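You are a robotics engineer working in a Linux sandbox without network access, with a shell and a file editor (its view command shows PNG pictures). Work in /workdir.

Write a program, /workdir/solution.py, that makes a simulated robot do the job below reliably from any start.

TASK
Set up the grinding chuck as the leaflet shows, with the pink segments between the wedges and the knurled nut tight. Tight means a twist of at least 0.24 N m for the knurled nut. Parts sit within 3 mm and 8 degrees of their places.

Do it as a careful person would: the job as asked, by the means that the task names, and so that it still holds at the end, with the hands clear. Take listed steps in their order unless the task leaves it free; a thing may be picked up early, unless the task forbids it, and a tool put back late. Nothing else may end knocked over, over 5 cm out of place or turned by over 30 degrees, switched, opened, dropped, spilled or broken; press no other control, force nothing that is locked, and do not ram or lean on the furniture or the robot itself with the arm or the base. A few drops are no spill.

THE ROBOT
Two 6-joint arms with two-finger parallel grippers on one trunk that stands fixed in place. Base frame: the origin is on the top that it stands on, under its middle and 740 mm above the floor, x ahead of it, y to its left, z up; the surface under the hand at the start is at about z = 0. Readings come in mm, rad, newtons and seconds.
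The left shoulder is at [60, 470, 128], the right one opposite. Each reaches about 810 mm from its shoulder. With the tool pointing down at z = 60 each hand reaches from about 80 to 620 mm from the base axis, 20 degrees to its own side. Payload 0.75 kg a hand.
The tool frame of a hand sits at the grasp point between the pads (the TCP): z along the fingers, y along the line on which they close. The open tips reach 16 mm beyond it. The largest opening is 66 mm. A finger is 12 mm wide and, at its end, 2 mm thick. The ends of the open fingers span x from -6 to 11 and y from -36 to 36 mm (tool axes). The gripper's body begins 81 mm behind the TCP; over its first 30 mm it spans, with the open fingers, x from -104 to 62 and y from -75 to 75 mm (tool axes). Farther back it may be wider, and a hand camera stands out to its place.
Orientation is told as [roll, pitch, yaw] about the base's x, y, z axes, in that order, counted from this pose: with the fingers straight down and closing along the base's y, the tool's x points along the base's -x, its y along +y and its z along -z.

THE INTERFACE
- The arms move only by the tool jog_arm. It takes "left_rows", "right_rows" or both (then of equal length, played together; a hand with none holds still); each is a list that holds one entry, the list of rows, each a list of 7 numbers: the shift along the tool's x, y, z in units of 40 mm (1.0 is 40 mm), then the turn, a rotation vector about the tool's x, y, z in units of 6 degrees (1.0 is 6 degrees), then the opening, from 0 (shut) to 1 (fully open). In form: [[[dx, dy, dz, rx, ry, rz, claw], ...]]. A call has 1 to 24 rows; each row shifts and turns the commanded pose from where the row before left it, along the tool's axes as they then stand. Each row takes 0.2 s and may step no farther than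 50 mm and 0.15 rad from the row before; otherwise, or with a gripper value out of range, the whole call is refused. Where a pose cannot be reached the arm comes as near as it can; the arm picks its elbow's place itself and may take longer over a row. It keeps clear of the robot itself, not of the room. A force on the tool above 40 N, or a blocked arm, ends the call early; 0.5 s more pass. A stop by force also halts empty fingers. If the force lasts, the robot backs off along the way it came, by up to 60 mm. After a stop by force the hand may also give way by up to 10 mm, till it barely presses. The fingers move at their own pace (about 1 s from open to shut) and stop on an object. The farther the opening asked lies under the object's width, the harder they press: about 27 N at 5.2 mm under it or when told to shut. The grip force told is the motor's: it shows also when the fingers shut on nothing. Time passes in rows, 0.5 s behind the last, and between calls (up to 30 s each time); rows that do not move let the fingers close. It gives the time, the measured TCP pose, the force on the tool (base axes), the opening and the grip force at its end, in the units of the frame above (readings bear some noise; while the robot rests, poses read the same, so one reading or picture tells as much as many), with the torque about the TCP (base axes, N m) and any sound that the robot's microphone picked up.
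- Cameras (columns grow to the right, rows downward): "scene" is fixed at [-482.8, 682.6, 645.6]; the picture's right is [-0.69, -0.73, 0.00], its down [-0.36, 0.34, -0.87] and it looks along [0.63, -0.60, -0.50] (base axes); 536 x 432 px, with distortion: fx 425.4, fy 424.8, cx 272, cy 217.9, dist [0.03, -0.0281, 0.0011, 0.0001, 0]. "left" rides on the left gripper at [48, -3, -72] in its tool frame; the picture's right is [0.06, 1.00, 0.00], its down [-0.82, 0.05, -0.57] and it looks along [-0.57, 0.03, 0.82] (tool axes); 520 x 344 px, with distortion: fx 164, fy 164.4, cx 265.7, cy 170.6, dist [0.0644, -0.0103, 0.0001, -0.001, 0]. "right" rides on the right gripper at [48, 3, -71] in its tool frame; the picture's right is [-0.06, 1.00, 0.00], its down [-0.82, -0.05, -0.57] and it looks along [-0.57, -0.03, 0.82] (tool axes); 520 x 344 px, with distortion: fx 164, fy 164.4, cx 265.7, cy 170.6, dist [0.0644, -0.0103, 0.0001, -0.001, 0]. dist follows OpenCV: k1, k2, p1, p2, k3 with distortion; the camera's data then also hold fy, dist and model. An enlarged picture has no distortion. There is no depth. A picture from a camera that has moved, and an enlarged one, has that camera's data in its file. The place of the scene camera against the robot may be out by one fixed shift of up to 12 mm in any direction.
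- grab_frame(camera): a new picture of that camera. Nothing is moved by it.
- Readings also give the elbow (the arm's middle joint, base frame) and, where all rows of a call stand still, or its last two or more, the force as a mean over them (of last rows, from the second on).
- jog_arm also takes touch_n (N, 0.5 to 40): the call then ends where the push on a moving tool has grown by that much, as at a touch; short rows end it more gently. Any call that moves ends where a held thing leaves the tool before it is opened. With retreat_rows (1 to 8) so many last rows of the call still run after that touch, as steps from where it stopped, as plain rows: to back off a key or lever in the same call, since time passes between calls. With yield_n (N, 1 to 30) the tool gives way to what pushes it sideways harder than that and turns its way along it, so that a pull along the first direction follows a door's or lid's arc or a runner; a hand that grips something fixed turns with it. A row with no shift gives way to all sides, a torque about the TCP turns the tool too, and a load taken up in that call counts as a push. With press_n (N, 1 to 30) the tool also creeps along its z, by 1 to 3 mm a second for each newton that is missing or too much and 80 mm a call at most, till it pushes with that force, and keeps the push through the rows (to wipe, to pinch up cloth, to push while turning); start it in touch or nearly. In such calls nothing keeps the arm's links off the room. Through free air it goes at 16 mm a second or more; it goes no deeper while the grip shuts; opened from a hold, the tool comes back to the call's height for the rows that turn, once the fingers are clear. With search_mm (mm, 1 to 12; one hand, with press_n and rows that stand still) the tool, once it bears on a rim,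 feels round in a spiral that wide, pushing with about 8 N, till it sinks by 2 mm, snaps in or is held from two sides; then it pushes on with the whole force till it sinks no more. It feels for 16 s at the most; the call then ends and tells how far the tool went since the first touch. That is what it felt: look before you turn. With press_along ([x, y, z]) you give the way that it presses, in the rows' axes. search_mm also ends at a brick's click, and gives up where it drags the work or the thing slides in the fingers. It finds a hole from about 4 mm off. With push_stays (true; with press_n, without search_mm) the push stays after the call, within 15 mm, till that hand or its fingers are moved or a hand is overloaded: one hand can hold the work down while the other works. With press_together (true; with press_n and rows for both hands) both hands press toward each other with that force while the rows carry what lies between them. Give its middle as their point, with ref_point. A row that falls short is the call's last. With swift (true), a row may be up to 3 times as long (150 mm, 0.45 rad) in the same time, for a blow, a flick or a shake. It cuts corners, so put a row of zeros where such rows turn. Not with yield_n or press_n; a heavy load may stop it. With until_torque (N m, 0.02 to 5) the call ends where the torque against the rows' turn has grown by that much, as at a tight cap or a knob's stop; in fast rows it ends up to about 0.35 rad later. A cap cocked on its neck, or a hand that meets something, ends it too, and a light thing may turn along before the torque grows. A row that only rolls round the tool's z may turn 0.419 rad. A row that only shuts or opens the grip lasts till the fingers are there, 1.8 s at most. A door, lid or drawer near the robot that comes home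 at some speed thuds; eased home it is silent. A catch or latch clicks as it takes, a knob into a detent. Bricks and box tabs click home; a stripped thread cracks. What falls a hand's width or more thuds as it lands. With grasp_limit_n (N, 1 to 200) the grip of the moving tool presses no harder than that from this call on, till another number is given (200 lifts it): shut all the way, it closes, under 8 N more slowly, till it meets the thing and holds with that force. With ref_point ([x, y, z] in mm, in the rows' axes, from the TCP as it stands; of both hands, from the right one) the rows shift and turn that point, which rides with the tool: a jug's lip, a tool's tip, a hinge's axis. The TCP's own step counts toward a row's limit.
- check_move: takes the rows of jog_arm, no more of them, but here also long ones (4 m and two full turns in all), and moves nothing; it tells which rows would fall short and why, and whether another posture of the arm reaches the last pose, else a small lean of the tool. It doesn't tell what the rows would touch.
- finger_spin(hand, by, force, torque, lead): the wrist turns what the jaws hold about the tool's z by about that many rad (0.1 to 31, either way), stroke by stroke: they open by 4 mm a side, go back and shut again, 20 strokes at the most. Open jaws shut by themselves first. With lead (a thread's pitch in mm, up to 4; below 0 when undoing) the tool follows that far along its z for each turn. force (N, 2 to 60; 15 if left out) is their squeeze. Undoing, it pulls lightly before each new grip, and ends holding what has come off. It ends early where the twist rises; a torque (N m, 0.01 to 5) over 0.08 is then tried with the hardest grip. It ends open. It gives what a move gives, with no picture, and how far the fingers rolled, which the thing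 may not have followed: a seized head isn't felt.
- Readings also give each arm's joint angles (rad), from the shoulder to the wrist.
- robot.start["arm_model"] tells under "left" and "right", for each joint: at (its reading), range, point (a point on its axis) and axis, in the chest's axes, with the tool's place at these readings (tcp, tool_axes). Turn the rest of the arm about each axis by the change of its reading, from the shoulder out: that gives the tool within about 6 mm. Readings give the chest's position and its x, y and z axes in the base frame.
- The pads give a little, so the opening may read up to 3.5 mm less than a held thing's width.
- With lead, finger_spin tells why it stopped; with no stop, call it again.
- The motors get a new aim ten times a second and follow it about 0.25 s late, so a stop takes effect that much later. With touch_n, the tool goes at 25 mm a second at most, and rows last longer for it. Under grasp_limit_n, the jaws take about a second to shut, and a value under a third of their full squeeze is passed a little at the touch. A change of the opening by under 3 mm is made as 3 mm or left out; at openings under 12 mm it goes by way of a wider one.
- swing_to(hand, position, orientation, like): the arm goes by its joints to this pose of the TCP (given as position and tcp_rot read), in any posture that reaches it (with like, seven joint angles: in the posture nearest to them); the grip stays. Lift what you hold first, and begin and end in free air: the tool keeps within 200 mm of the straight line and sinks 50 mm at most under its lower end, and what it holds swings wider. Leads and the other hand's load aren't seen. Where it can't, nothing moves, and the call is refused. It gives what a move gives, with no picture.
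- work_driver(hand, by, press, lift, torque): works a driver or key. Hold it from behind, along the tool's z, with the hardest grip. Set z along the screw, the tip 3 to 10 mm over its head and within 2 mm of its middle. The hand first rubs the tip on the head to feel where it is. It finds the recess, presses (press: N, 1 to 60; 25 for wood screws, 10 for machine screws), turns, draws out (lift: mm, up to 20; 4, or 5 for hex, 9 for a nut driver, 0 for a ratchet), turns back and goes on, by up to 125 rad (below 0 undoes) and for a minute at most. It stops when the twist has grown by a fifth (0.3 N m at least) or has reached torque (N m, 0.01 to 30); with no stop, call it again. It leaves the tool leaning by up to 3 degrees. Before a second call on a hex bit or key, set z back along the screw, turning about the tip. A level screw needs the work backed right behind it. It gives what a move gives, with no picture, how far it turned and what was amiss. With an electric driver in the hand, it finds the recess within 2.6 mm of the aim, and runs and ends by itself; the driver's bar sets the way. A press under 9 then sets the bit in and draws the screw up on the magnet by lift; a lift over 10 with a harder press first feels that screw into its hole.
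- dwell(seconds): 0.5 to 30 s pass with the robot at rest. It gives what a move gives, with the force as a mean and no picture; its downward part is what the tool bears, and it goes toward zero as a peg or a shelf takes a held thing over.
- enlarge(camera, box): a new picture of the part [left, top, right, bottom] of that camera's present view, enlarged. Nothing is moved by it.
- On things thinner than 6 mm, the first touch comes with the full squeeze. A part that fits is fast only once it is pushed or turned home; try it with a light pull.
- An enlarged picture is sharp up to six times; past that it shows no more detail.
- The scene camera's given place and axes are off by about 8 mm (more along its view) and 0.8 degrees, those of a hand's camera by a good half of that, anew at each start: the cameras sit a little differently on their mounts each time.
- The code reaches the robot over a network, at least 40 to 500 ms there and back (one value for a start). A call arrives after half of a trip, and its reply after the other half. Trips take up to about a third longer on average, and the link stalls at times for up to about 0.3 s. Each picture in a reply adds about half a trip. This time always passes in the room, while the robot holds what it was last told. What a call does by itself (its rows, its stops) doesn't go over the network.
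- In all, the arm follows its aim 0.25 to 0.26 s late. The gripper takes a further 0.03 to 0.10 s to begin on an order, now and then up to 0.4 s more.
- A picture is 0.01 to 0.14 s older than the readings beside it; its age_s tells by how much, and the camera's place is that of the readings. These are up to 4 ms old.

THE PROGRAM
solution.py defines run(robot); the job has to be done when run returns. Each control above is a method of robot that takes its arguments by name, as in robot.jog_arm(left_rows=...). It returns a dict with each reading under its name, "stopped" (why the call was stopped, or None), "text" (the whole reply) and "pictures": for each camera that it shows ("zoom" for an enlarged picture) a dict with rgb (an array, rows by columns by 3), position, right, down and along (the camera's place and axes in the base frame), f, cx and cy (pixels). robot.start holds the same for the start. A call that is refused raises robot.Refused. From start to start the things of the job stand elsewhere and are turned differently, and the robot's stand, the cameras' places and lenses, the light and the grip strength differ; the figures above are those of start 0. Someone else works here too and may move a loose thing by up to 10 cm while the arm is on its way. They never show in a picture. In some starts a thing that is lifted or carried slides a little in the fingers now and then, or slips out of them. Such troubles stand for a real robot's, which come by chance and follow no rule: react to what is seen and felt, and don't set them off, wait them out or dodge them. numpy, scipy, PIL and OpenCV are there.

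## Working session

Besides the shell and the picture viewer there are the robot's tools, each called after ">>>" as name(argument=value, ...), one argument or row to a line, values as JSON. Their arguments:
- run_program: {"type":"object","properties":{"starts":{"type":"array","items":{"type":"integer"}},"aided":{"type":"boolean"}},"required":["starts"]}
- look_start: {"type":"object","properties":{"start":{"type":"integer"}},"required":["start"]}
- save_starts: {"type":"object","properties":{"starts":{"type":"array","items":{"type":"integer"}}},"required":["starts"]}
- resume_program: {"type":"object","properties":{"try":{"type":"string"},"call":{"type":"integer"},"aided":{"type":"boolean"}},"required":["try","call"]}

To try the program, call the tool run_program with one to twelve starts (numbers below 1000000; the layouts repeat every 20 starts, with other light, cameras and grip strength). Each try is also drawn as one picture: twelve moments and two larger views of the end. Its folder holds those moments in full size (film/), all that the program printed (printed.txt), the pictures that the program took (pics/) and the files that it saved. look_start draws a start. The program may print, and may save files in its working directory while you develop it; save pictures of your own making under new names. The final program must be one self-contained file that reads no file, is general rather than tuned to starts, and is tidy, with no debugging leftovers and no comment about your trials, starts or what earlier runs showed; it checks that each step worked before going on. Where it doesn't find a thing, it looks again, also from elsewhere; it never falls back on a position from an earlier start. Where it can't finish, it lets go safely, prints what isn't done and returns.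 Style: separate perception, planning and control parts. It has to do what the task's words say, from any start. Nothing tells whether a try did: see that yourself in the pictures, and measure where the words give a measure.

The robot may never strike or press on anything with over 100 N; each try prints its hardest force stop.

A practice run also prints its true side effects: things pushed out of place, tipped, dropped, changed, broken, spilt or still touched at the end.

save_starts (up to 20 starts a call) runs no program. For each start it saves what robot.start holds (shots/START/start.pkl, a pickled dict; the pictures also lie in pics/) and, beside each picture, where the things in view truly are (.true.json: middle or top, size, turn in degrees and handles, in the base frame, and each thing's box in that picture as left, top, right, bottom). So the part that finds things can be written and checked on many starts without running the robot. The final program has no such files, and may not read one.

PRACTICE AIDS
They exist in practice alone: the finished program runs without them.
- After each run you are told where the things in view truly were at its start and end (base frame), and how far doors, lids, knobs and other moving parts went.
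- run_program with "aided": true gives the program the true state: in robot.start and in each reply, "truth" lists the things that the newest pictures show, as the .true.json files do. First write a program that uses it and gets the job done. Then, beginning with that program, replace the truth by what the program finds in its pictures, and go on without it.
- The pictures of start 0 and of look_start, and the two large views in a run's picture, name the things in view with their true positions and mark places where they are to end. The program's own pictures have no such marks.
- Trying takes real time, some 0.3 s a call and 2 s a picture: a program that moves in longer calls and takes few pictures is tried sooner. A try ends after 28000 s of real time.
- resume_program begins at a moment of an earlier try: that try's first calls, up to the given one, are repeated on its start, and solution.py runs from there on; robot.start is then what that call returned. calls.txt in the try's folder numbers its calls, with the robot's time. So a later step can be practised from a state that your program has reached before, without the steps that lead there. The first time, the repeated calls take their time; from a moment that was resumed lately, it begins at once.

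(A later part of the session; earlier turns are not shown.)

```bash
cd /workdir; ls; ls dev runs | head -100; wc -l src/*.py; cat dev/why.py
```

```text
dev
mont.py
pics
runs
shots
solution.py
src
start0
v
dev:
__pycache__
an1.py
an2.py
an3.py
an4.py
an5.py
at.py
ba.py
base.py
build.py
cal_004_start0.pkl
cal_004_start3.pkl
cal_1.pkl
cal_22.pkl
cal_25.pkl
cal_26.pkl
cal_27.pkl
cal_29.pkl
cal_3.pkl
cal_30.pkl
cal_34.pkl
cal_35.pkl
cal_37.pkl
cal_38.pkl
cs.py
det.py
e21.py
ed.py
edge.pkl
ex.py
ex2.py
final_v1.py
fr.py
hist.py
lay.py
lg.py
load.py
load2.py
nut56.pkl
pics.py
pl.py
prep_011_start40.pkl
prep_011_start42.pkl
prep_011_start44.pkl
prep_011_start48.pkl
prep_011_start51.pkl
prep_011_start57.pkl
rec.py
rep.py
resume_stub.py
rp.py
slips.py
sol.py
st.py
stub.py
t1.py
t2.py
t3.py
t4.py
t5.py
t6.py
t7.py
t8.py
t9.py
tq.py
tr.py
u1.py
u10.py
u2.py
u3.py
u4.py
u5.py
u6.py
u7.py
u8.py
u9.py
v1.py
v2.py
v3.py
v4.py
v5.py
v6.py
v7.py
v8.py
vis.py
vw.py
w1.py
why.py
x1.py
x2.py
x3.py
x4.py
x5.py

runs:
002_start0
003_start0
004_start0
004_start3
   97 src/a_geometry.py
  209 src/b_models.py
  186 src/c_fit.py
  235 src/d_find.py
  121 src/e_kin.py
  334 src/f_plan.py
  225 src/g_arm.py
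  211 src/h_look.py
  368 src/i_hand.py
 1986 total
from st import *
L=rec.undump(f'/workdir/runs/{sys.argv[1]}/state_end.pkl',None); w=L.world; w.slack=0
p=min(w.loose(),key=lambda p:apart(p.pose,w.chuck)); print(p.kind.name,p.middle,p.pose[:3,:3].round(2).tolist()); out=[]
for arm in L.arms:
  for T in p.views():
    for g in GRASPS[p.kind]:
        H=T@g.hand
        if lean_of(H)>68: continue
        j=arm.calibration.joints(H)
        if not arm.chain.allows(j,.2): continue
        r=[]
        for gap in(g.width+14,g.width+8,g.width):
            b=moved(H,hand_balls(gap)); r+=[min((b[:,2]-b[:,3]).min(),room(w.chuck_body,b)),room([q.obstacle for q in w.seated()],b),min(room(ROBOT+w.furniture+[q.obstacle for q in w.loose() if q is not p],b),room(ROBOT,moved(arm.chain.forward(j),hand_balls(gap)))+4)]
        out.append((min(r),arm.side,g.width,g.cost,round(lean_of(H)),np.array(r)))
for o in sorted(out,key=lambda o:-o[0])[:6]: print(*o[1:])
t=time.time()
try: x=plan_transfer(w,L.arms,p.kind); print('   plan',w.slack,round(time.time()-t),x.arm.side,x.part.middle,x.seat,round(x.cost),x.grasp.width,x.grasp.cost,round(lean_of(x.start@x.grasp.hand)),round(lean_of(x.goal@x.grasp.hand)))
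except Trouble as e: print('   plan',round(time.time()-t),e)
```

```bash
cd /workdir; cat src/f_plan.py
```

```text
# ------------------------------------------------------------------------------------ planning

ROOMY = 10.0


class Obstacle:
    """The convex hull of some points, grown by a margin."""

    def __init__(self, corners, margin=0.0):
        corners = corners.reshape(-1, 3)
        planes = np.unique(ConvexHull(corners).equations.round(3), axis=0)
        self.normals, self.offsets = planes[:, :3].T, planes[:, 3] - margin
        self.low, self.high = corners.min(0) - margin - 2 * ROOMY, corners.max(0) + margin + 2 * ROOMY


def room(obstacles, balls):
    """The least distance from obstacles to balls (x, y, z, radius), up to ROOMY."""
    least, low, high = ROOMY, balls[:, :3].min(0), balls[:, :3].max(0)
    for o in obstacles:
        if (low < o.high).all() and (high > o.low).all():
            near = balls[((balls[:, :3] > o.low) & (balls[:, :3] < o.high)).all(1)]
            least = ((near[:, :3] @ o.normals + o.offsets).max(1) - near[:, 3]).min(initial=least)
    return least


def box_balls(box, step, radius):
    sides = [np.linspace(a, b, int((b - a) / step) + 2) for a, b in zip(box[::2], box[1::2])]
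    points = np.stack(np.meshgrid(*sides), -1).reshape(-1, 3)
    points = points[((points == box[::2]) | (points == box[1::2])).any(1)]
    return np.c_[points, np.full(len(points), radius)]


def finger_balls():
    rings = [(-1.65 - 0.354 * h, 8.45 + 0.196 * h, 0, 1.6 + 0.46 * h, TIP - h, 0.1 * h) for h in range(0, 60, 4)]
    rings += [(-22, 28, 0, 32, z, 5) for z in range(-45, -85, -8)]
    return np.vstack([box_balls(np.array([*ring[:5], ring[4]]), 8, ring[5]) for ring in rings])


FINGER = np.unique(finger_balls(), axis=0)
PALM = np.vstack([box_balls(np.array(box), 12, 5) for box in (
    (-28, 28, -75, 75, -102, -80), (-104, -28, -25, 25, -142, -100), (28, 62, -10, 12, -90, -66), (-30, 30, -30, 30, -230, -100))])
ROBOT = [Obstacle(loft, 4) for loft in ROBOT_LOFTS]


def hand_balls(gap):
    finger = FINGER + [0, gap / 2, 0, 0]
    return np.vstack([PALM, finger, finger * [1, -1, 1, 1]])


def moved(T, balls):
    return np.c_[apply(T, balls[:, :3]), balls[:, 3]]


class Part:
    """A part that lies somewhere; seat is the number of its place on the chuck once it is there."""

    def __init__(self, kind, T, seat=None):
        lowest = apply(T, kind.solid.corners)[:, 2].min()
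        T = raised(T, -lowest) if lowest < 7 else T
        self.kind, self.pose, self.seat = kind, T, seat
        self.triangles, self.middle = apply(T, kind.solid.triangles), apply(T, kind.middle)
        self.obstacle = Obstacle(apply(T, kind.solid.corners))

    def matches(self, T):
        """Whether the part at another pose would take nearly the same room."""
        corners = apply(T, self.kind.solid.corners)
        return (corners @ self.obstacle.normals + self.obstacle.offsets).max() < 4

    def views(self):
        """Its pose, and that of the same part upside down if it is alike at both ends."""
        return [self.pose] + [self.pose @ self.kind.flip] * (self.kind is not STAR)


class World:
    """What is known to be on the table.

    setbacks are the (arm, hand pose, weight) of moves that failed; slack is how far the fingers may be planned to brush things.
    """

    def __init__(self):
        self.chuck, self.leaflet, self.slack = None, None, 0
        self.parts, self.furniture, self.chuck_body, self.setbacks = [], [], [], []

    def furnish(self, chuck, leaflet):
        """Put chuck and leaflet in their places; what is on the chuck goes along."""
        self.parts = self.loose() + [Part(p.kind, chuck @ p.kind.seats[p.seat], p.seat) for p in self.seated()]
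        self.chuck, self.leaflet = chuck, leaflet
        self.chuck_body = [Obstacle(apply(chuck, column(78, 23)))]
        self.furniture = [Obstacle(apply(chuck, column(5, 68))), Obstacle(apply(leaflet, LEAFLET.corners), 8)]

    def loose(self, kind=None):
        return [p for p in self.parts if p.seat is None and kind in (None, p.kind)]

    def seated(self, kind=None):
        return [p for p in self.parts if p.seat is not None and kind in (None, p.kind)]

    def forget(self, part):
        self.parts = [p for p in self.parts if p is not part]

    def free_seats(self, kind):
        return sorted(set(range(len(kind.seats))) - {p.seat for p in self.seated(kind)})

    def next_kind(self):
        """The first kind of which a part is still to be put in; with the star on, those under it are out of reach."""
        return next((kind for kind in KINDS[2 * bool(self.seated(STAR)):] if self.free_seats(kind)), None)

    def missing(self):
        return [kind for kind in KINDS if len(self.loose(kind)) < len(self.free_seats(kind))]

    def in_chuck(self, points):
        """Whether any of these points lies well inside the chuck's steel."""
        x, y, z = apply(inv(self.chuck), points).T
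        return ((np.hypot(x, y) < 72) & (z < 8)).any()

    def faces_near(self, T, skip=None):
        """The triangles of the parts that may hide what is at a pose."""
        return np.vstack([NO_TRIANGLES] + [p.triangles for p in self.parts if p is not skip and apart(p.pose, T) < 110])

    def known_faces(self):
        return np.vstack([ROBOT_FACES, apply(self.leaflet, LEAFLET.triangles), *(p.triangles for p in self.parts)])

    def assembly(self, skip=None):
        """The chuck with what is on it, in its own frame."""
        return Group([(CHUCK, pose())] + [(p.kind.solid, inv(self.chuck) @ p.pose) for p in self.seated() if p is not skip])

    def room(self, arm, joints, balls, skip=None, firmness=1):
        """The room round a hand; that to the table and the chuck, whose places are sure, counts firmness times."""
        true, read = moved(arm.calibration.hand(joints), balls), moved(arm.chain.forward(joints), balls)
        firm = min((true[:, 2] - true[:, 3]).min(), room(self.chuck_body + [p.obstacle for p in self.seated() if p is not skip], true))
        return min(firmness * (firm + self.slack), room(ROBOT, read) + 4,
                   room(ROBOT + self.furniture + [p.obstacle for p in self.loose() if p is not skip], true) + self.slack)

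    def setback(self, arm, hand):
        """The extra cost of a hand pose at which the arm has failed; it grows fast with the number of failures."""
        return 2 * sum(weight for other, T, weight in self.setbacks
                       if other is arm and np.linalg.norm((T - hand)[:3, 3]) < 4 and angle_between(T, hand) < 5) ** 2


class Grasp:
    """A hand pose in a part's frame: the pads touch at contact and close along the y axis of frame, tilted about it.

    The fingertips reach beyond contact by depth.
    """

    def __init__(self, contact, frame, tilt, width, cost=0.0, pad=3.4, depth=5):
        self.contact, self.width, self.cost = np.array(contact), width, cost
        self.hand = pose(contact) @ frame @ pitched(tilt) @ pose([-pad, 0, depth - TIP])


TILTS = (0, *(sign * tilt for tilt in (12, 24, 35, 45, 55, 67, 78, 90, 102, 114) for sign in (1, -1)))


def block_grasps(height, aside, edge, width):
    """By the inner and outer face, in their middle or aside; else by the two outer edges; else by the tapered sides."""
    ways = ((-0.25, 0, 90, 20.5, 0), (-0.3, aside, 90, 20.3, 10), (-0.3, -aside, 90, 20.3, 10),
            (edge, 0, 0, width, 14), (-3, 0, 0, width - 3, 25))
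    return [Grasp([x, y, height], hand_down([0, 0, 0], yaw + flip), tilt, across, cost)
            for x, y, yaw, across, cost in ways for flip in (0, 180) for tilt in TILTS]


def stray_wedge_grasps():
    """For a wedge that lies: by top and bottom; and, where it lies deep, with the very fingertips."""
    ends, faces = [pitched(90) @ yawed(yaw) for yaw in (90, -90)], [hand_down([0, 0, 0], yaw) for yaw in (90, -90)]
    ways = ((ends, 22, 15, 5), (ends, 22, 35, -1), (faces, 20.5, 35, -1), (ends, 22, 55, -6), (faces, 20.5, 55, -6))
    return [Grasp(WEDGE.middle, frame, tilt, width, cost, depth=depth)
            for frames, width, cost, depth in ways for frame in frames for tilt in range(0, 360, 15)]


def ring_grasps(height, width, tilts, pad=3.4):
    return [Grasp(UP * height, hand_down([0, 0, 0], yaw), tilt, width, pad=pad) for yaw in range(0, 360, 30) for tilt in tilts]


GRASPS = {WEDGE: block_grasps(17, 6, 8.4, 30) + stray_wedge_grasps(), SEGMENT: block_grasps(44, 9, 7, 41),
          STAR: ring_grasps(11.5, 30, TILTS[:5]), WASHER: ring_grasps(7.2, 24, TILTS[:11]), NUT: ring_grasps(8.5, 32, TILTS[:11], pad=0)}
PICK_PLAY, RELEASE_PLAY = 14, 10


def straight_up(arm, joints, height):
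    """Joint waypoints from a posture towards that with the hand this much higher, as far as the arm can go."""
    hand, path = arm.calibration.hand(joints), [joints]
    for rise in np.linspace(0, height, int(abs(height) / 25) + 2)[1:]:
        joints = arm.calibration.joints(raised(hand, rise), joints)
        if not arm.chain.allows(joints):
            break
        path.append(joints)
    return path


def lean_cost(hand):
    return 0.075 * lean_of(hand) + 0.002 * lean_of(hand) ** 2


def awkwardness(world, arm, T, grasp, play, skip):
    """The cost of coming straight down to hold a part at T, the fingers wider by play; infinite where there is no room."""
    hand = T @ grasp.hand
    joints = arm.calibration.joints(hand) if lean_of(hand) < 68 and arm.sign * hand[1, 3] > -140 else None
    if not arm.chain.allows(joints, 0.2):
        return np.inf
    balls = hand_balls(grasp.width + play)
    least = world.room(arm, joints, np.vstack([balls, hand_balls(grasp.width)[len(PALM):]]), skip, 10)
    path = straight_up(arm, joints, 70) if least > 0 else []
    if len(path) < 4:
        return np.inf
    least = min(least, *(world.room(arm, q, balls, skip, 10) for q in path[1:]))
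    strain = lean_cost(hand) + 0.5 * joints[5] ** 2 + 0.2 * max(0, -arm.sign * hand[1, 3] - 60)
    return np.inf if least < 0 else 0.3 * (9 - min(9, least)) ** 2 + strain + world.setback(arm, hand)


class Transfer:
    """One arm's job of taking a part, seen as lying at start, to a goal pose; seat is None for a goal on the table."""

    def __init__(self, cost, arm, part, start, grasp, seat, goal):
        self.cost, self.arm, self.part, self.start = cost, arm, part, start
        self.grasp, self.seat, self.goal = grasp, seat, goal


def cheapest_transfer(world, arms, parts, goals, most_lean=68):
    """The best way to take any of the parts, all of one kind, to any of the (cost, seat, pose) goals; None if there is none.

    The goals differ only in place and yaw.
    """
    best, some_goal = Transfer(np.inf, *[None] * 6), goals[0][2]
    grasps = [(g.cost + lean_cost(some_goal @ g.hand), g) for g in GRASPS[parts[0].kind] if lean_of(some_goal @ g.hand) < most_lean]
    for (bound, grasp), arm in itertools.product(sorted(grasps, key=lambda entry: entry[0]), arms):
        options = [(awkwardness(world, arm, T, grasp, PICK_PLAY, p) + (arm.sign * T[1, 3] < 0) * 20, p, T)
                   for p in parts for T in p.views() if bound + lean_cost(T @ grasp.hand) < best.cost]
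        cost, part, start = min(options, key=lambda option: option[0], default=(np.inf, None, None))
        for total, seat, goal in goals:
            if total + cost + bound < best.cost:
                total += cost + grasp.cost + awkwardness(world, arm, goal, grasp, RELEASE_PLAY, part)
                if total < best.cost:
                    best = Transfer(total, arm, part, start, grasp, seat, goal)
    return best if best.arm else None


def seat_goals(world, kind):
    """The free seats; the cramped ones beside the robot's post are to be filled first, while there is a choice of parts."""
    turns = range(0, 360, {0: 90, 60: 60, 360: 360}[kind.repeat])
    seats = [(seat, world.chuck @ kind.seats[seat]) for seat in world.free_seats(kind)]
    seats.sort(key=lambda entry: apart(entry[1], pose()))
    return [(2 * rank, seat, T @ yawed(a)) for rank, (seat, T) in enumerate(seats) for a in turns]


def free_spot(world, side, near, skip):
    """The roomiest place on the table to the left (side 1) or right (-1) of the chuck, preferably near a pose."""
    others = [(p.pose, p.kind.radius) for p in world.loose() if p is not skip] + [(world.chuck, 78)]
    spots = [pose([x, side * y, 0]) for x in range(100, 221, 20) for y in range(120, 301, 20)]
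    return max(spots, key=lambda T: min(110, *(apart(T, other) - radius for other, radius in others)) - 0.02 * apart(T, near))


def to_seat(world, arms, parts, most_lean):
    return cheapest_transfer(world, arms, parts, seat_goals(world, parts[0].kind), 1 if parts[0].kind is NUT else most_lean)


def to_table(world, arms, part, rest, sequel):
    """The best way to put a part at a free spot, resting like rest, counting the transfer that sequel plans from there."""
    spot = free_spot(world, 1 if part.middle[1] > world.chuck[1, 3] else -1, part.pose, part)
    there = [Part(part.kind, spot @ yawed(yaw) @ rest) for yaw in range(0, 360 if part.kind.repeat == 360 else 1, 45)]
    goals = [(onward.cost, None, onward.part.pose) for onward in map(sequel, there) if onward]
    return cheapest_transfer(world, arms, [part], goals) if goals else None


def stand_up(world, arms, part):
    return to_table(world, arms, part, pose(), lambda there: to_seat(world, arms, [there], 15))


def lay_out(world, arms, part):
    """Move a part that cannot be stood up from where it lies to where it can."""
    rests = sorted(part.kind.lying, key=lambda rest: -max(rest[2, :3] @ T[2, :3] for T in part.views()))
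    return next(filter(None, (to_table(world, arms, part, rest, lambda there: stand_up(world, arms, there)) for rest in rests)), None)


def set_down_pose(world, arm, kind, grasp, near):
    """A pose on the table, upright if possible, in which a part that is held with this grasp can be left."""
    spot = free_spot(world, arm.sign, near, None)
    rests = [pose()] + [rest @ flip for rest in kind.lying for flip in (pose(), kind.flip)]
    return min((spot @ yawed(yaw) @ rest for rest in rests for yaw in range(0, 360, 45)),
               key=lambda T: awkwardness(world, arm, T, grasp, RELEASE_PLAY, None) - 30 * T[2, 2])


def choose_transfer(world, arms, kind):
    """Take a part straight to a seat if that can be done well; else first into the open; else clear a neighbour away."""
    parts = [p for p in world.loose(kind) if apart(pose(p.middle), world.chuck) < 85] or world.loose(kind)
    direct = to_seat(world, arms, parts, 40)
    if direct and direct.cost < 30:
        return direct
    staged = next(filter(None, (stand_up(world, arms, part) for part in parts)), None)
    if direct or staged:
        return direct if direct and (not staged or direct.cost < staged.cost + 5) else staged
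    neighbours = [p for p in world.loose() if p not in parts and any(apart(p.pose, q.pose) < 75 + p.kind.radius for q in parts)]
    for part in parts + sorted(neighbours, key=lambda p: min(apart(p.pose, q.pose) for q in parts)):
        transfer = part in neighbours and stand_up(world, arms, part) or lay_out(world, arms, part)
        if transfer:
            return transfer
    return None


def plan_transfer(world, arms, kind):
    for world.slack in (0, 1.5, 3):
        transfer = choose_transfer(world, arms, kind)
        if transfer:
            return transfer
    raise Trouble(f"there is no room to grasp the {kind.name}")


def plan_route(world, arm, goal, load=None):
    """Joint waypoints to a hand pose: straight up, across and straight down, no higher than needed."""
    end = arm.calibration.joints(goal)
    if not arm.chain.allows(end):
        raise Blocked(f"the {arm.side} arm cannot reach its target")
    bare = hand_balls(arm.gap)
    balls = bare if load is None else np.vstack([bare, np.c_[load, np.full(len(load), 2)]])

    def least_room(path):
        return min(world.room(arm, q, balls) for a, b in zip(path, path[1:])
                   for q in np.linspace(a, b, int(np.abs((b - a) * [500, 500, 400, 250, 250, 110]).sum() / 20) + 2))

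    best, at_ends = (-np.inf, None), min(world.room(arm, q, bare) for q in (arm.joints, end))
    for rise, by_hub in itertools.product((0, 20, 45, 75, 120, -50, -100), (False, True)):
        height = max(max(arm.hand[2, 3], goal[2, 3]) + rise, min(arm.hand[2, 3], goal[2, 3]))
        up, down = (straight_up(arm, q, max(0, height - T[2, 3])) for q, T in ((arm.joints, arm.hand), (end, goal)))
        hub = arm.calibration.joints(hand_down([170, arm.sign * 190, min(height, 260)], 0))
        via = [np.r_[hub[:5], leg[-1][5]] for leg in (up, down)] * by_hub
        legs = [world.room(arm, q, bare) + 5 for q in up[1:] + down[1:]]
        least = min([least_room([up[-1], *via, down[-1]]), *legs])
        if least > best[0] + 1:
            best = (least, up[1:] + via + down[::-1])
        if best[0] > 8:
            break
    if best[0] < min(0, at_ends) - 3:
        raise Blocked(f"there is no free way for the {arm.side} arm")
    return best[1]
```

```bash
cd /workdir/dev; (OMP_NUM_THREADS=1 timeout 500 python3 why.py 032_start44 > /tmp/w44.txt 2>&1 &) ; OMP_NUM_THREADS=1 timeout 500 python3 why.py 032_start51 > /tmp/w51.txt 2>&1; sleep 5; cat /tmp/w44.txt /tmp/w51.txt; ls ../runs/032_start44 ../runs/032_start44/film; nproc
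```

```text
pink segment [ 94.8 -96.4  10.2] [[-0.03, -0.46, -0.88], [-0.06, -0.88, 0.47], [-1.0, 0.07, -0.0]]
right 38 25 55 [-5.9 -5.4  5.8 -3.4 -4.4  5.8 -0.4 -4.   5.8]
right 38 25 45 [-4.6 -6.6 -4.8 -2.2 -5.1 -4.8  0.4 -4.9 -4.8]
left 38 25 23 [ 3.8 -4.5 -7.6  4.5 -4.3 -7.6  5.1 -4.5 -7.6]
right 38 25 23 [ 3.8 -4.5 -8.5  4.5 -4.3 -8.5  5.1 -4.5 -8.5]
right 41 14 55 [-9.1 -6.9  1.6 -6.7 -6.5  1.6 -5.9 -6.5  1.6]
right 38 25 45 [-3.8 -9.4 10.  -2.2 -8.3 10.   0.4 -7.4 10. ]
   plan 36 there is no room to grasp the pink segment
pink segment [191.9  89.3  17.7] [[0.43, 0.13, -0.9], [0.86, 0.26, 0.45], [0.29, -0.96, -0.0]]
left 20.3 10 67 [-4.4 -9.5 10.  -2.9 -7.6 10.  -2.9 -4.9 10. ]
left 20.5 0 67 [-11.5  -7.8  10.  -11.5  -5.8   9.1 -11.5  -3.2   9.2]
right 20.3 10 47 [ -6.5 -12.2   2.8  -4.5 -12.4   2.8  -3.1 -12.4   2.8]
right 20.5 0 47 [-10.3 -12.3  -2.2  -9.3 -12.2  -2.2  -6.9 -12.8  -2.2]
left 20.5 0 47 [-10.3 -12.3  -2.2  -9.3 -12.2  -2.2  -6.9 -12.8  -2.2]
left 20.3 10 57 [ -8.9 -13.3  10.   -6.5 -11.5  10.   -4.7  -9.   10. ]
   plan 57 there is no room to grasp the pink segment
../runs/032_start44:
calls.txt
exam_439.pkl
film
film.png
log.pkl
pics
printed.txt
sol_used.txt
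solution.py
state_116.pkl
state_156.pkl
state_190.pkl
state_224.pkl
state_261.pkl
state_292.pkl
state_336.pkl
state_368.pkl
state_406.pkl
state_446.pkl
state_484.pkl
state_507.pkl
state_83.pkl
state_end.pkl
survey.pkl
trace.txt

../runs/032_start44/film:
00_0s.png
01_24s.png
02_64s.png
03_89s.png
04_122s.png
05_178s.png
06_225s.png
07_312s.png
08_384s.png
09_478s.png
10_654s.png
11_711s.png
2
```

```bash
cd /workdir; cat src/b_models.py; cat src/i_hand.py
```

```text
# -------------------------------------------------------------------------------------- models
# A loft is a stack of equally long rings of points; neighbouring rings span a band of faces.

def level(outline, z):
    return np.c_[outline, np.full(len(outline), z)]


def lathe(profile, sides=32, centre=(0, 0)):
    angles = np.arange(sides) * 2 * np.pi / sides
    circle = np.c_[np.cos(angles), np.sin(angles)]
    return np.array([level(circle * r + centre, z) for r, z in profile])


def capped(*rings):
    return np.array([rings[0] * 0 + rings[0].mean(0), *rings, rings[-1] * 0 + rings[-1].mean(0)])


def column(radius, height, centre=(0, 0)):
    return capped(*lathe([(radius, 0), (radius, height)], 20, centre))


def prism(outline, height, chamfer=0.0):
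    if not chamfer:
        return capped(level(outline, 0), level(outline, height))
    along = unit(np.roll(outline, -1, 0) - outline)
    inward = np.c_[-along[:, 1], along[:, 0]]
    before = np.roll(inward, 1, 0)
    inner = outline + chamfer * (inward + before) / (1 + (inward * before).sum(1))[:, None]
    return capped(level(inner, 0), level(outline, chamfer), level(outline, height - chamfer), level(inner, height))


def rectangle(x0, x1, y0, y1):
    return np.array([[x0, y0], [x1, y0], [x1, y1], [x0, y1]], float)


def sector(inner_half, outer_half, sag, facets):
    y = np.linspace(-outer_half, outer_half, facets + 1)
    return np.vstack([[-10.5, -inner_half], np.c_[10 - sag * (y / outer_half) ** 2, y], [-10.5, inner_half]])


def collar(radius, height, bore):
    return lathe([(bore, height / 2), (bore, 1), (bore + 1, 0), (radius - 0.6, 0), (radius, 0.6),
                  (radius, height - 0.6), (radius - 0.6, height), (bore + 1, height), (bore, height - 1),
                  (bore, height / 2)])


class Outline:
    """Points strung along lines, to be matched with edges in pictures."""

    def __init__(self, starts, ends, step):
        length = np.linalg.norm(ends - starts, axis=1)
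        count = np.maximum(1, np.round(length / step)).astype(int)
        self.line = np.repeat(np.arange(len(count)), count)
        share = np.concatenate([(np.arange(c) + 0.5) / c for c in count])[:, None]
        self.points = starts[self.line] * (1 - share) + ends[self.line] * share
        self.tangent = unit(ends - starts)[self.line]
        self.weight = np.minimum(1, length / count / step)[self.line]
        self.triangles = NO_TRIANGLES

    def facing(self, eye):
        return np.arange(len(self.points))


class Solid(Outline):
    """Lofts whose creases and silhouettes show as edges; decals add edges but hide nothing."""

    def __init__(self, lofts, step, decals=()):
        triangles, edges = [], []
        for index, loft in enumerate([*lofts, *decals]):
            after = np.roll(loft, -1, 1)
            normal = unit(np.cross(after[1:] - loft[:-1], loft[1:] - after[:-1]))
            if index < len(lofts):
                triangles += [np.stack(corners, 2).reshape(-1, 3, 3) for corners in
                              ((loft[:-1], after[:-1], after[1:]), (loft[:-1], after[1:], loft[1:]))]
            edges += [np.stack(edge, 2).reshape(-1, 4, 3) for edge in
                      ((loft[1:-1], after[1:-1], normal[:-1], normal[1:]),
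                       (loft[:-1], loft[1:], normal, np.roll(normal, 1, 1)))]
        edges = np.vstack(edges)
        bend = (edges[:, 2] * edges[:, 3]).sum(1)
        real = (np.linalg.norm(edges[:, 1] - edges[:, 0], axis=1) > 0.2) & (bend < 0.9999)
        super().__init__(edges[real, 0], edges[real, 1], step)
        self.normals, self.sharp = edges[real, 2:][self.line], bend[real][self.line] < 0.85
        triangles = np.vstack(triangles)
        area = np.linalg.norm(np.cross(*(triangles[:, 1:] - triangles[:, :1]).swapaxes(0, 1)), axis=1)
        self.triangles = triangles[area > 1e-6]
        self.corners = np.unique(self.triangles.reshape(-1, 3).round(3), axis=0)

    def facing(self, eye):
        a, b = (((eye - self.points)[:, None] * self.normals).sum(2) > 0).T
        return np.flatnonzero((a ^ b) | (a & self.sharp))


class Group(Solid):
    """Several (solid, pose) pairs as one shape."""

    def __init__(self, members):
        for name in ("points", "triangles"):
            setattr(self, name, np.concatenate([apply(T, getattr(solid, name)) for solid, T in members]))
        for name in ("tangent", "normals"):
            setattr(self, name, np.concatenate([getattr(solid, name) @ T[:3, :3].T for solid, T in members]))
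        for name in ("weight", "sharp"):
            setattr(self, name, np.concatenate([getattr(solid, name) for solid, _ in members]))


def pin_lofts():
    return [lathe([(3.05, 13), (3.05, 26.3), (2.15, 28), (0, 28)], 16, apply(yawed(a), np.array([60, 0, 0]))[:2])
            for a in range(30, 360, 60)]


def chuck_solid():
    body = lathe([(0, 0), (78, 0), (78, 22.4), (77.4, 23), (72, 23), (70.5, 21.5), (70.5, 13), (48.5, 13),
                  (48.5, 21.5), (47, 23), (0, 23)], 48)
    return Solid([body, lathe([(4.9, 23), (4.9, 65.4), (4.05, 67.3), (0, 67.3)], 16), *pin_lofts()], 2.5)


def star_solid():
    root = np.arcsin(8.05 / 32)
    web = np.linspace(root, np.pi / 3 - root, 5)
    arm = level(np.vstack([[[62, -8.05], [66, -4.05], [66, 4.05], [62, 8.05]], 32 * np.c_[np.cos(web), np.sin(web)]]), 0)
    plate = np.vstack([apply(yawed(a), arm)[:, :2] for a in range(0, 360, 60)])
    hub = lathe([(16, 4), (15, 4), (15, 15.4), (14.4, 16), (6.5, 16), (5.5, 15), (5.5, 4)])
    return Solid([prism(plate, 4), hub], 2.0)


def wedge_solid():
    mouth = [(5.55, 22), (4.55, 22), (3.33, 20.8), (3.33, 20.7)]
    return Solid([prism(sector(10.85, 15, 1.62, 6), 22, 1.2)], 1.0,
                 [lathe(mouth, 20), lathe([(r, 22 - z) for r, z in mouth[::-1]], 20)])


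def finger_outline(gap):
    """Silhouette of both fingertips in the hand's frame."""
    tip = np.array([[-9.44, 2.2, -5.15], [-1.65, 0, 16.85], [8.45, 0, 16.85], [8.45, 1.58, 16.85], [12.76, 11.68, -5.15]])
    both = [(tip + [0, gap / 2, 0]) * [1, side, 1] for side in (1, -1)]
    return Outline(np.vstack([t[:-1] for t in both]), np.vstack([t[1:] for t in both]), 0.7)


def finger_triangles(gap):
    """A hull round the fingers and their rail, in the hand's frame: what they hide from the camera."""
    lofts = [capped(level(rectangle(-30, 22, -80, 80), -100), level(rectangle(-30, 22, -80, 80), -60))]
    for side in (1, -1):
        for base, end in (((-30, 25, -0.5, 38), (-3.5, 9.5, -0.5, 3, 17.7)), ((-22, 37, 2, 33), (-22, 31, 2, 31, -37))):
            rings = [level((rectangle(*box[:4]) + [0, gap / 2])[::side] * [1, side], z) for box, z in ((base, -62), (end, end[4]))]
            lofts.append(capped(*rings))
    return Solid(lofts, 100).triangles


def resting(solid, down):
    """The pose of a part that lies at the origin with this direction of its own downward."""
    rotation = Rotation.align_vectors([-UP], [down])[0].as_matrix()
    corners = solid.corners @ rotation.T
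    middle = rotation @ (UP * solid.corners[:, 2].max() / 2)
    return pose([-middle[0], -middle[1], -corners[:, 2].min()], rotation)


class Kind:
    """A sort of part, standing on its own z = 0.

    repeat is the turn in degrees after which it looks the same, seats are its places in the chuck's
    frame, and entry is how far above its seat it first comes between its guides.
    """

    def __init__(self, name, solid, colour, repeat, seats, entry, other_faces=()):
        self.name, self.solid, self.colour, self.repeat = name, solid, colour, repeat
        self.seats, self.entry = seats, entry
        self.height = solid.corners[:, 2].max()
        self.radius = np.linalg.norm(solid.corners[:, :2], axis=1).max()
        self.middle = UP * self.height / 2
        self.flip = pose(2 * self.middle, np.diag([1.0, -1, -1]))
        self.lying = [resting(solid, face) for face in other_faces]
        self.standing = [yawed(a) for a in range(0, max(repeat, 1), 15)]
        self.fallen = [yawed(a) @ rest for rest in self.lying for a in range(0, 360, 15)]
        leaning = [resting(solid, apply(yawed(a) @ pitched(tilt), -UP)) for tilt in (1, 30, 60, 90)
                   for a in np.arange(0, max(repeat, 1), 30 / np.sin(np.radians(tilt)))]
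        self.propped = [yawed(a, UP * 10) @ rest for rest in leaning for a in range(0, 360, 30)]

    def lies_flat(self, T):
        """Whether a part at this pose rests on the table alone."""
        ups = [rest[2, :3] * [1, side, side] for rest in (pose(), *self.lying) for side in (1, -1)]
        return apply(T, self.solid.corners)[:, 2].min() < 7 and (ups @ T[2, :3]).max() > np.cos(np.radians(5))


# Colours are offsets from the table's wood in a picture's two chroma tones.
COLOURS = {"wood": (0, 0), "grey": (-0.39, 0.05), "pink": (-0.05, 0.27), "red": (0.53, 0.51), "brass": (0.9, -0.42)}
CHUCK = chuck_solid()
PINS = Solid(pin_lofts(), 1.0)
WEDGE = Kind("steel wedge", wedge_solid(), "grey", 360, [yawed(a) @ pose([60, 0, 13.7]) for a in range(30, 360, 60)], 14.5,
             [(-1, 0, 0), (1, 0, 0), (-0.215, 0.977, 0)])
SEGMENT = Kind("pink segment", Solid([prism(sector(15.15, 20.5, 3.05, 8), 64, 1.8)], 1.5), "pink", 360,
               [yawed(a) @ pose([60, 0, 13.6]) for a in range(0, 360, 60)], 22, [(-1, 0, 0), (1, 0, 0), (-0.293, 0.956, 0)])
STAR = Kind("star clamp", star_solid(), "red", 60, [yawed(30, UP * 35.7)], 42)
WASHER = Kind("thick washer", Solid([collar(12, 8, 5.54)], 1.0), "grey", 0, [pose(UP * 51.6)], 16)
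NUT = Kind("knurled nut", Solid([collar(16, 15, 5.33)], 1.0), "brass", 0, [pose(UP * 59.4)], 8.3)
KINDS = (WEDGE, SEGMENT, STAR, WASHER, NUT)
TIP = 16.85

# The edge of the table behind the robot; the robot's own post and the feet of its arms, as the room that they take.
TABLE_EDGE = -48
FEET = [(60, 470), (60, -470)]
ROBOT_LOFTS = [capped(*lathe([(20, 80), (20, 500)], 12) + np.array([4, -154])[:, None, None] * [1, 0, 0]),
               column(50, 54), column(32, 92), *(column(r, h, foot) for foot in FEET for r, h in ((108, 90), (49, 144)))]
ROBOT_FACES = Solid(ROBOT_LOFTS, 100).triangles

# The leaflet is a folded card; its frame lies in the middle of its front edge, x pointing away from the reader.
LEAFLET_SECTION = np.array([[0, 0], [193, 0], [134, 265.0]])
LEAFLET_HALF = 210
LEAFLET = Solid([capped(*(np.insert(LEAFLET_SECTION, 1, y, axis=1) for y in (LEAFLET_HALF, -LEAFLET_HALF)))], 6)


# --------------------------------------------------------------------- control: handling parts

TIGHT = 0.24
WRIST_RANGE = 2.85


class Handler:
    """Carries out one transfer. held is the part's pose in the hand's frame while the fingers are shut on it."""

    def __init__(self, lookout, transfer):
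        self.lookout, self.world = lookout, lookout.world
        self.arm, self.part, self.kind, self.grasp = transfer.arm, transfer.part, transfer.part.kind, transfer.grasp
        self.start, self.seat, self.held = transfer.start, transfer.seat, None
        self.bound_for = self.start @ self.grasp.hand
        self.goal = transfer.goal if self.seat is None else inv(self.world.chuck) @ transfer.goal

    # Seeing

    def close_box(self, T):
        return self.arm.box_round(apply(T, self.kind.solid.corners), 0.07)

    def chuck_box(self):
        return self.arm.box_round(apply(self.world.chuck, CHUCK.corners), 0.03)

    def see_part(self, shot, T):
        """The pose of the part that is to be picked, fitted from one near it."""
        found = fit_loose_part([shot], self.kind, [T], self.world.faces_near(T, self.part))
        if self.part not in self.world.parts or found.score < 0.3:
            self.world.forget(self.part)
            raise Trouble(f"the {self.kind.name} is not where it was")
        seen = Part(self.kind, found.pose)
        if np.isinf(awkwardness(self.world, self.arm, seen.pose, self.grasp, PICK_PLAY - 5, self.part)):
            self.world.forget(self.part)
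            self.world.parts.append(seen)
            raise Trouble(f"there is less room round the {self.kind.name} than it seemed")
        return found.pose

    def see_held(self, shot):
        """Find how the part sits between the fingers, where it may have slid or turned."""
        T, axes, pad = shot.hand @ self.held, np.kron(np.eye(2), self.held[:3, :3]), pose([3, 0, TIP - 5])
        slid = [shot.hand @ pad @ pose([x, 0, z]) @ pitched(a) @ inv(pad) @ self.held
                for x, z in ((0, 0), (0, 5), (0, 10), (5, 3), (-5, 3)) for a in (0, -12, 12, -25, 25)]
        found = refit(shot, self.kind.solid, T, axes.T @ doubt(4, 0.7, 4, 1.5, 6, 2) @ axes, self.world.faces_near(T), slid)
        if found.score < 0.3 or not self.holding():
            raise Trouble(f"the {self.kind.name} is not between the fingers as it should be")
        self.held = inv(shot.hand) @ found.pose

    def holding(self):
        return self.arm.claw == 0 and -5 < self.arm.gap - self.grasp.width < 3

    def aim(self):
        """Look at the held part and its goal; gives the hand pose that puts it there."""
        shot = self.arm.shoot(self.close_box(self.arm.hand @ self.held), *[self.chuck_box()] * (self.seat is not None))
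        self.see_held(shot)
        frame = pose() if self.seat is None else self.lookout.see_chuck(shot, apply(shot.hand @ self.held, self.kind.solid.triangles))
        return frame @ self.goal @ inv(self.held)

    def miss(self, target):
        return self.arm.miss(target, self.held[:3, 3])

    def check_seat(self):
        T = self.world.chuck @ self.goal
        shot = self.arm.shoot(self.close_box(T), self.chuck_box())
        chuck = self.lookout.see_chuck(shot, apply(T, self.kind.solid.triangles))
        if not self.lookout.check_seat(shot, chuck, self.kind, self.seat):
            raise Trouble(f"the {self.kind.name} does not sit right")

    # Picking

    def pick(self):
        arm, T = self.arm, self.start
        hand = T @ self.grasp.hand
        arm.grip(self.grasp.width + PICK_PLAY)
        self.lookout.travel(arm, raised(hand, max(45, 100 - hand[2, 3])))
        shot = arm.shoot(self.close_box(T), arm.box_round(column(90, 1, T[:2, 3]).reshape(-1, 3), 0))
        self.lookout.take_in(shot)
        T = self.see_part(shot, T)
        hand = T @ self.grasp.hand
        if not arm.may_go(hand):
            raise Blocked(f"the hand would meet the robot at the {self.kind.name}")
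        arm.line(raised(hand, apply(T, self.kind.solid.corners)[:, 2].max() + 12 - apply(hand, UP * TIP)[2]))
        T = self.see_part(arm.shoot(self.close_box(T)), T)
        hand = T @ self.grasp.hand
        arm.settle(raised(hand, arm.miss(hand)[1]), 1.5, 4)
        arm.line(raised(hand, 5), 10)
        self.world.forget(self.part)
        if not arm.settle(hand, 1.1, 1.2):
            raise Trouble(f"the fingers do not get round the {self.kind.name}")
        arm.relax()
        arm.grip(0)
        if not self.holding():
            raise Trouble(f"the fingers did not shut on the {self.kind.name}")
        self.held = pose([0, -apply(inv(arm.hand) @ T, self.grasp.contact)[1], 0]) @ inv(arm.hand) @ T
        hand = arm.hand
        arm.lift(20, 10)
        try:
            self.see_held(arm.shoot(self.close_box(arm.hand @ self.held)))
        except Trouble:
            if self.holding():
                self.lower(hand, 0)
            self.held = None
            raise

    # Placing

    def carry(self, height):
        """Bring the part to this height above its goal; gives the hand pose for the goal itself, as far as it is known."""
        target = (pose() if self.seat is None else self.world.chuck) @ self.goal @ inv(self.held)
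        self.lookout.travel(self.arm, raised(target, height), apply(self.held, self.kind.solid.points[::4]))
        return target

    def line_up(self, height):
        """Bring the part exactly above its goal, by sight; gives the hand pose for the goal itself."""
        bounds = (2.5, 4, 2.5) if self.seat is None else (0.9, 3, 1.0)
        for _ in range(4):
            target = self.aim()
            if np.all(np.abs(self.miss(raised(target, height))) < bounds):
                return target
            self.arm.settle(raised(target, height), 0.6 * bounds[0], 2, self.held[:3, 3])
        return target

    def lower(self, target, overshoot):
        """Go straight down in short steps till the part is there or is held up."""
        height = self.miss(target)[1]
        for goal in np.linspace(height, -overshoot, int(max(0, height + overshoot) / 5.5) + 2)[1:]:
            self.arm.line(raised(target, goal), 8, learn=False)
            if self.miss(target)[1] > goal + 6:
                return self.arm.play([], 30, 4)

    def let_go(self):
        self.arm.relax()
        self.arm.grip(self.arm.gap + RELEASE_PLAY)
        self.held = None
        self.arm.lift(45)

    def stand_on_table(self):
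        target = self.carry(12)
        with contextlib.suppress(Trouble):
            target = self.line_up(12)
        self.lower(target, 1.5)
        self.let_go()
        self.world.parts.append(Part(self.kind, self.goal))

    def goes_in(self, target):
        """Lower the part into its seat; tells whether it got there."""
        self.lower(target, 2)
        aside, above, _ = self.miss(self.aim())
        return aside < 2 and above < 4

    def lift_out(self, height):
        self.arm.lift(height - self.miss(self.world.chuck @ self.goal @ inv(self.held))[1], 10)

    def insert(self):
        """Put the part in its place, lifting it and aiming anew where it catches."""
        hover = self.kind.entry + 9
        self.carry(hover)
        for _ in range(4):
            if self.goes_in(self.line_up(hover)):
                return
            self.lift_out(hover)
        raise Trouble(f"the {self.kind.name} does not go into its place")

    # The whole transfer

    def carry_out(self):
        self.pick()
        self.bound_for = (pose() if self.seat is None else self.world.chuck) @ self.goal @ self.grasp.hand
        if self.seat is None:
            return self.stand_on_table()
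        self.insert()
        self.let_go()
        self.check_seat()

    def recover(self):
        """After trouble: stand a part that is still held on the table, free the hand, and see what became of the chuck."""
        arm, seat, at_chuck = self.arm, self.seat, apart(self.arm.hand, self.world.chuck) < 100
        if self.held is not None and self.holding():
            with contextlib.suppress(Trouble):
                arm.lift(25, 10)
                self.seat, self.goal = None, set_down_pose(self.world, arm, self.kind, self.grasp, arm.hand)
                self.stand_on_table()
        if self.held is not None and self.holding():
            with contextlib.suppress(Trouble):
                self.lower(raised(arm.hand, -apply(arm.hand @ self.held, self.kind.solid.corners)[:, 2].min()), 0)
        arm.withdraw(self.grasp.width + RELEASE_PLAY)
        if at_chuck:
            self.lookout.inspect(arm, [(self.kind, seat)] * (seat is not None))


class NutHandler(Handler):
    """Starts the nut on its thread. It is only ever turned clockwise on the stud, so the wrist is wound back beforehand."""

    def insert(self):
        joints = self.arm.calibration.joints(self.world.chuck @ self.goal @ inv(self.held))
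        self.goal = self.goal @ yawed(np.degrees(WRIST_RANGE + joints[5] * self.arm.chain.mirror))
        super().insert()

    def on_stud(self):
        aside, above, _ = self.miss(self.aim())
        return aside < 2 and above < NUT.entry + 1.5

    def goes_in(self, target):
        """Set the nut on the stud and give it one stroke; tells whether it then withstands a light pull."""
        self.lower(raised(target, NUT.entry), 2)
        if not self.on_stud():
            return False
        self.arm.roll(WRIST_RANGE - self.arm.wrist, until_torque=0.15)
        self.arm.line(raised(self.arm.hand, 6), 8, learn=False)
        return self.on_stud()

    def lift_out(self, height):
        super().lift_out(height)
        self.arm.roll(-WRIST_RANGE - self.arm.wrist)


class Tightener:
    """Runs the nut down the stud, stroke by stroke, and tightens it.

    nut is its pose as it was seen last, and twist is the most that it has withstood.
    """

    GRASP, OPEN = Grasp(UP * 3, hand_down([0, 0, 0], 0), 0, 32, pad=0), 52

    def __init__(self, lookout, arm):
        self.lookout, self.arm, self.twist = lookout, arm, 0.0
        self.nut = raised(lookout.world.chuck @ NUT.seats[0], NUT.entry - 2)

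    def see_nut(self):
        """Gives the hand pose, at the present yaw, that has the nut in the middle of the fingers."""
        shot = self.arm.shoot(self.arm.box_round(apply(self.nut, NUT.solid.corners), 0.1))
        others = [pose(shift) @ self.nut for shift in itertools.product((0, -4, 4), repeat=3)]
        found = refit(shot, NUT.solid, self.nut, doubt(2, 2, 3, 0.5, 0.5, 1), NO_TRIANGLES, others, 0.55)
        if found.score < 0.4:
            raise Trouble("the nut is not where it was")
        self.nut = pose(found.pose[:3, 3])
        return hand_down(self.nut[:3, 3] + UP * self.GRASP.hand[2, 3], yaw_of(self.arm.hand) + 180)

    def wind_back(self):
        self.arm.grip(self.OPEN)
        self.arm.roll(-WRIST_RANGE - self.arm.wrist)

    def approach(self):
        self.nut[:2, 3] = self.lookout.world.chuck[:2, 3]
        self.lookout.travel(self.arm, view_of(self.arm, self.nut, 0, self.nut[2, 3] + 50, 0))
        self.wind_back()
        self.arm.settle(raised(self.see_nut(), 25), 1.5, 4)
        self.arm.line(raised(self.see_nut(), 3), 10)

    def regrip(self):
        """Open, turn back, and centre the open fingers on the nut."""
        self.wind_back()
        if not self.arm.settle(self.see_nut(), 1.0, 2.0):
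            raise Trouble("the fingers do not get round the nut")
        self.arm.relax()

    def run_down(self):
        """Give the nut whole turns of the wrist till it resists."""
        self.approach()
        for _ in range(10):
            self.regrip()
            self.arm.grip(0)
            if self.arm.roll(WRIST_RANGE - self.arm.wrist, until_torque=0.15) or apart(self.arm.hand, self.nut) > 4:
                return self.arm.withdraw(self.OPEN)
        raise Trouble("the nut turns without end")

    def creep(self, steps):
        """Turn on in small steps and give the twist that is read after each."""
        for _ in range(steps):
            if self.arm.roll(0.06):
                raise Trouble("the hand was stopped while it turned the nut")
            yield self.arm.twist

    def strain(self):
        """Turn slowly till the nut resists well beyond tight or the fingers begin to slide round it.

        Gives the greatest steady twist, less the wrist's friction.
        """
        friction = np.mean(list(self.creep(4)))
        self.arm.grip(0)
        readings, best, start = [], 0.0, self.arm.hand
        for reading in self.creep(50):
            readings.append(reading - friction)
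            best = max(best, np.sum(readings[-3:]) / 3)
            if best > 1.5 * TIGHT or apart(self.arm.hand, start) > 4:
                break
        return best

    def tighten(self):
        self.approach()
        for _ in range(4):
            self.regrip()
            if self.nut[2, 3] > NUT.seats[0][2, 3] + 2:
                raise Trouble("the nut sticks above its place")
            self.twist = max(self.twist, self.strain())
            if self.twist > 1.3 * TIGHT:
                break
        self.arm.withdraw(self.OPEN)


# ------------------------------------------------------------------------------------- the job

def transfer_one(lookout, kind):
    """Plan and carry out one transfer of a part of this kind; gives the arm that worked."""
    world = lookout.world
    if not world.loose(kind):
        raise Trouble(f"a {kind.name} is nowhere to be seen")
    transfer = plan_transfer(world, lookout.arms, kind)
    handler = (NutHandler if kind is NUT and transfer.seat is not None else Handler)(lookout, transfer)
    try:
        handler.carry_out()
    except Trouble as trouble:
        print(f"Trying again: {trouble}.")
        world.setbacks.append((handler.arm, handler.bound_for, np.inf if isinstance(trouble, Blocked) else 1))
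        handler.recover()
        lookout.search(handler.arm.hand)
    return handler.arm


def assemble(lookout):
    """Bring the parts onto the chuck in the leaflet's order; gives the arm that started the nut."""
    world = lookout.world
    lookout.search(world.chuck)
    for _ in range(60):
        kind = world.next_kind()
        if kind in world.missing():
            lookout.search(world.chuck)
        arm = transfer_one(lookout, kind)
        if kind is SEGMENT and world.next_kind() is STAR:
            lookout.inspect(arm)
        if world.next_kind() is None:
            return arm
    raise Trouble(f"too many tries with the {kind.name} failed")


def screw_down(lookout, arm):
    """Gives the twist that the nut took."""
    tightener = Tightener(lookout, arm)
    for _ in range(4):
        try:
            tightener.run_down()
            tightener.tighten()
        except Trouble as trouble:
            print(f"Trying again: {trouble}.")
            arm.withdraw(tightener.OPEN)
        lookout.inspect(arm)
        if tightener.twist >= TIGHT:
            break
    return tightener.twist


def run(robot):
    world, twist_taken = World(), 0.0
    lookout = Lookout([Arm(robot, side) for side in ("right", "left")], world)
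    try:
        lookout.prepare()
        twist_taken = screw_down(lookout, assemble(lookout))
    except (Trouble, robot.Refused) as trouble:
        print(f"Giving up: {trouble}.")
    for kind in KINDS:
        if world.free_seats(kind):
            print(f"Not done: {len(world.free_seats(kind))} x {kind.name} not in place.")
    if twist_taken < TIGHT:
        print(f"Not done: the nut is not known to be tight; it took {twist_taken:.2f} N m.")
    for arm in lookout.arms:
        with contextlib.suppress(Trouble):
            arm.follow(plan_route(world, arm, parked_pose(arm)))
```

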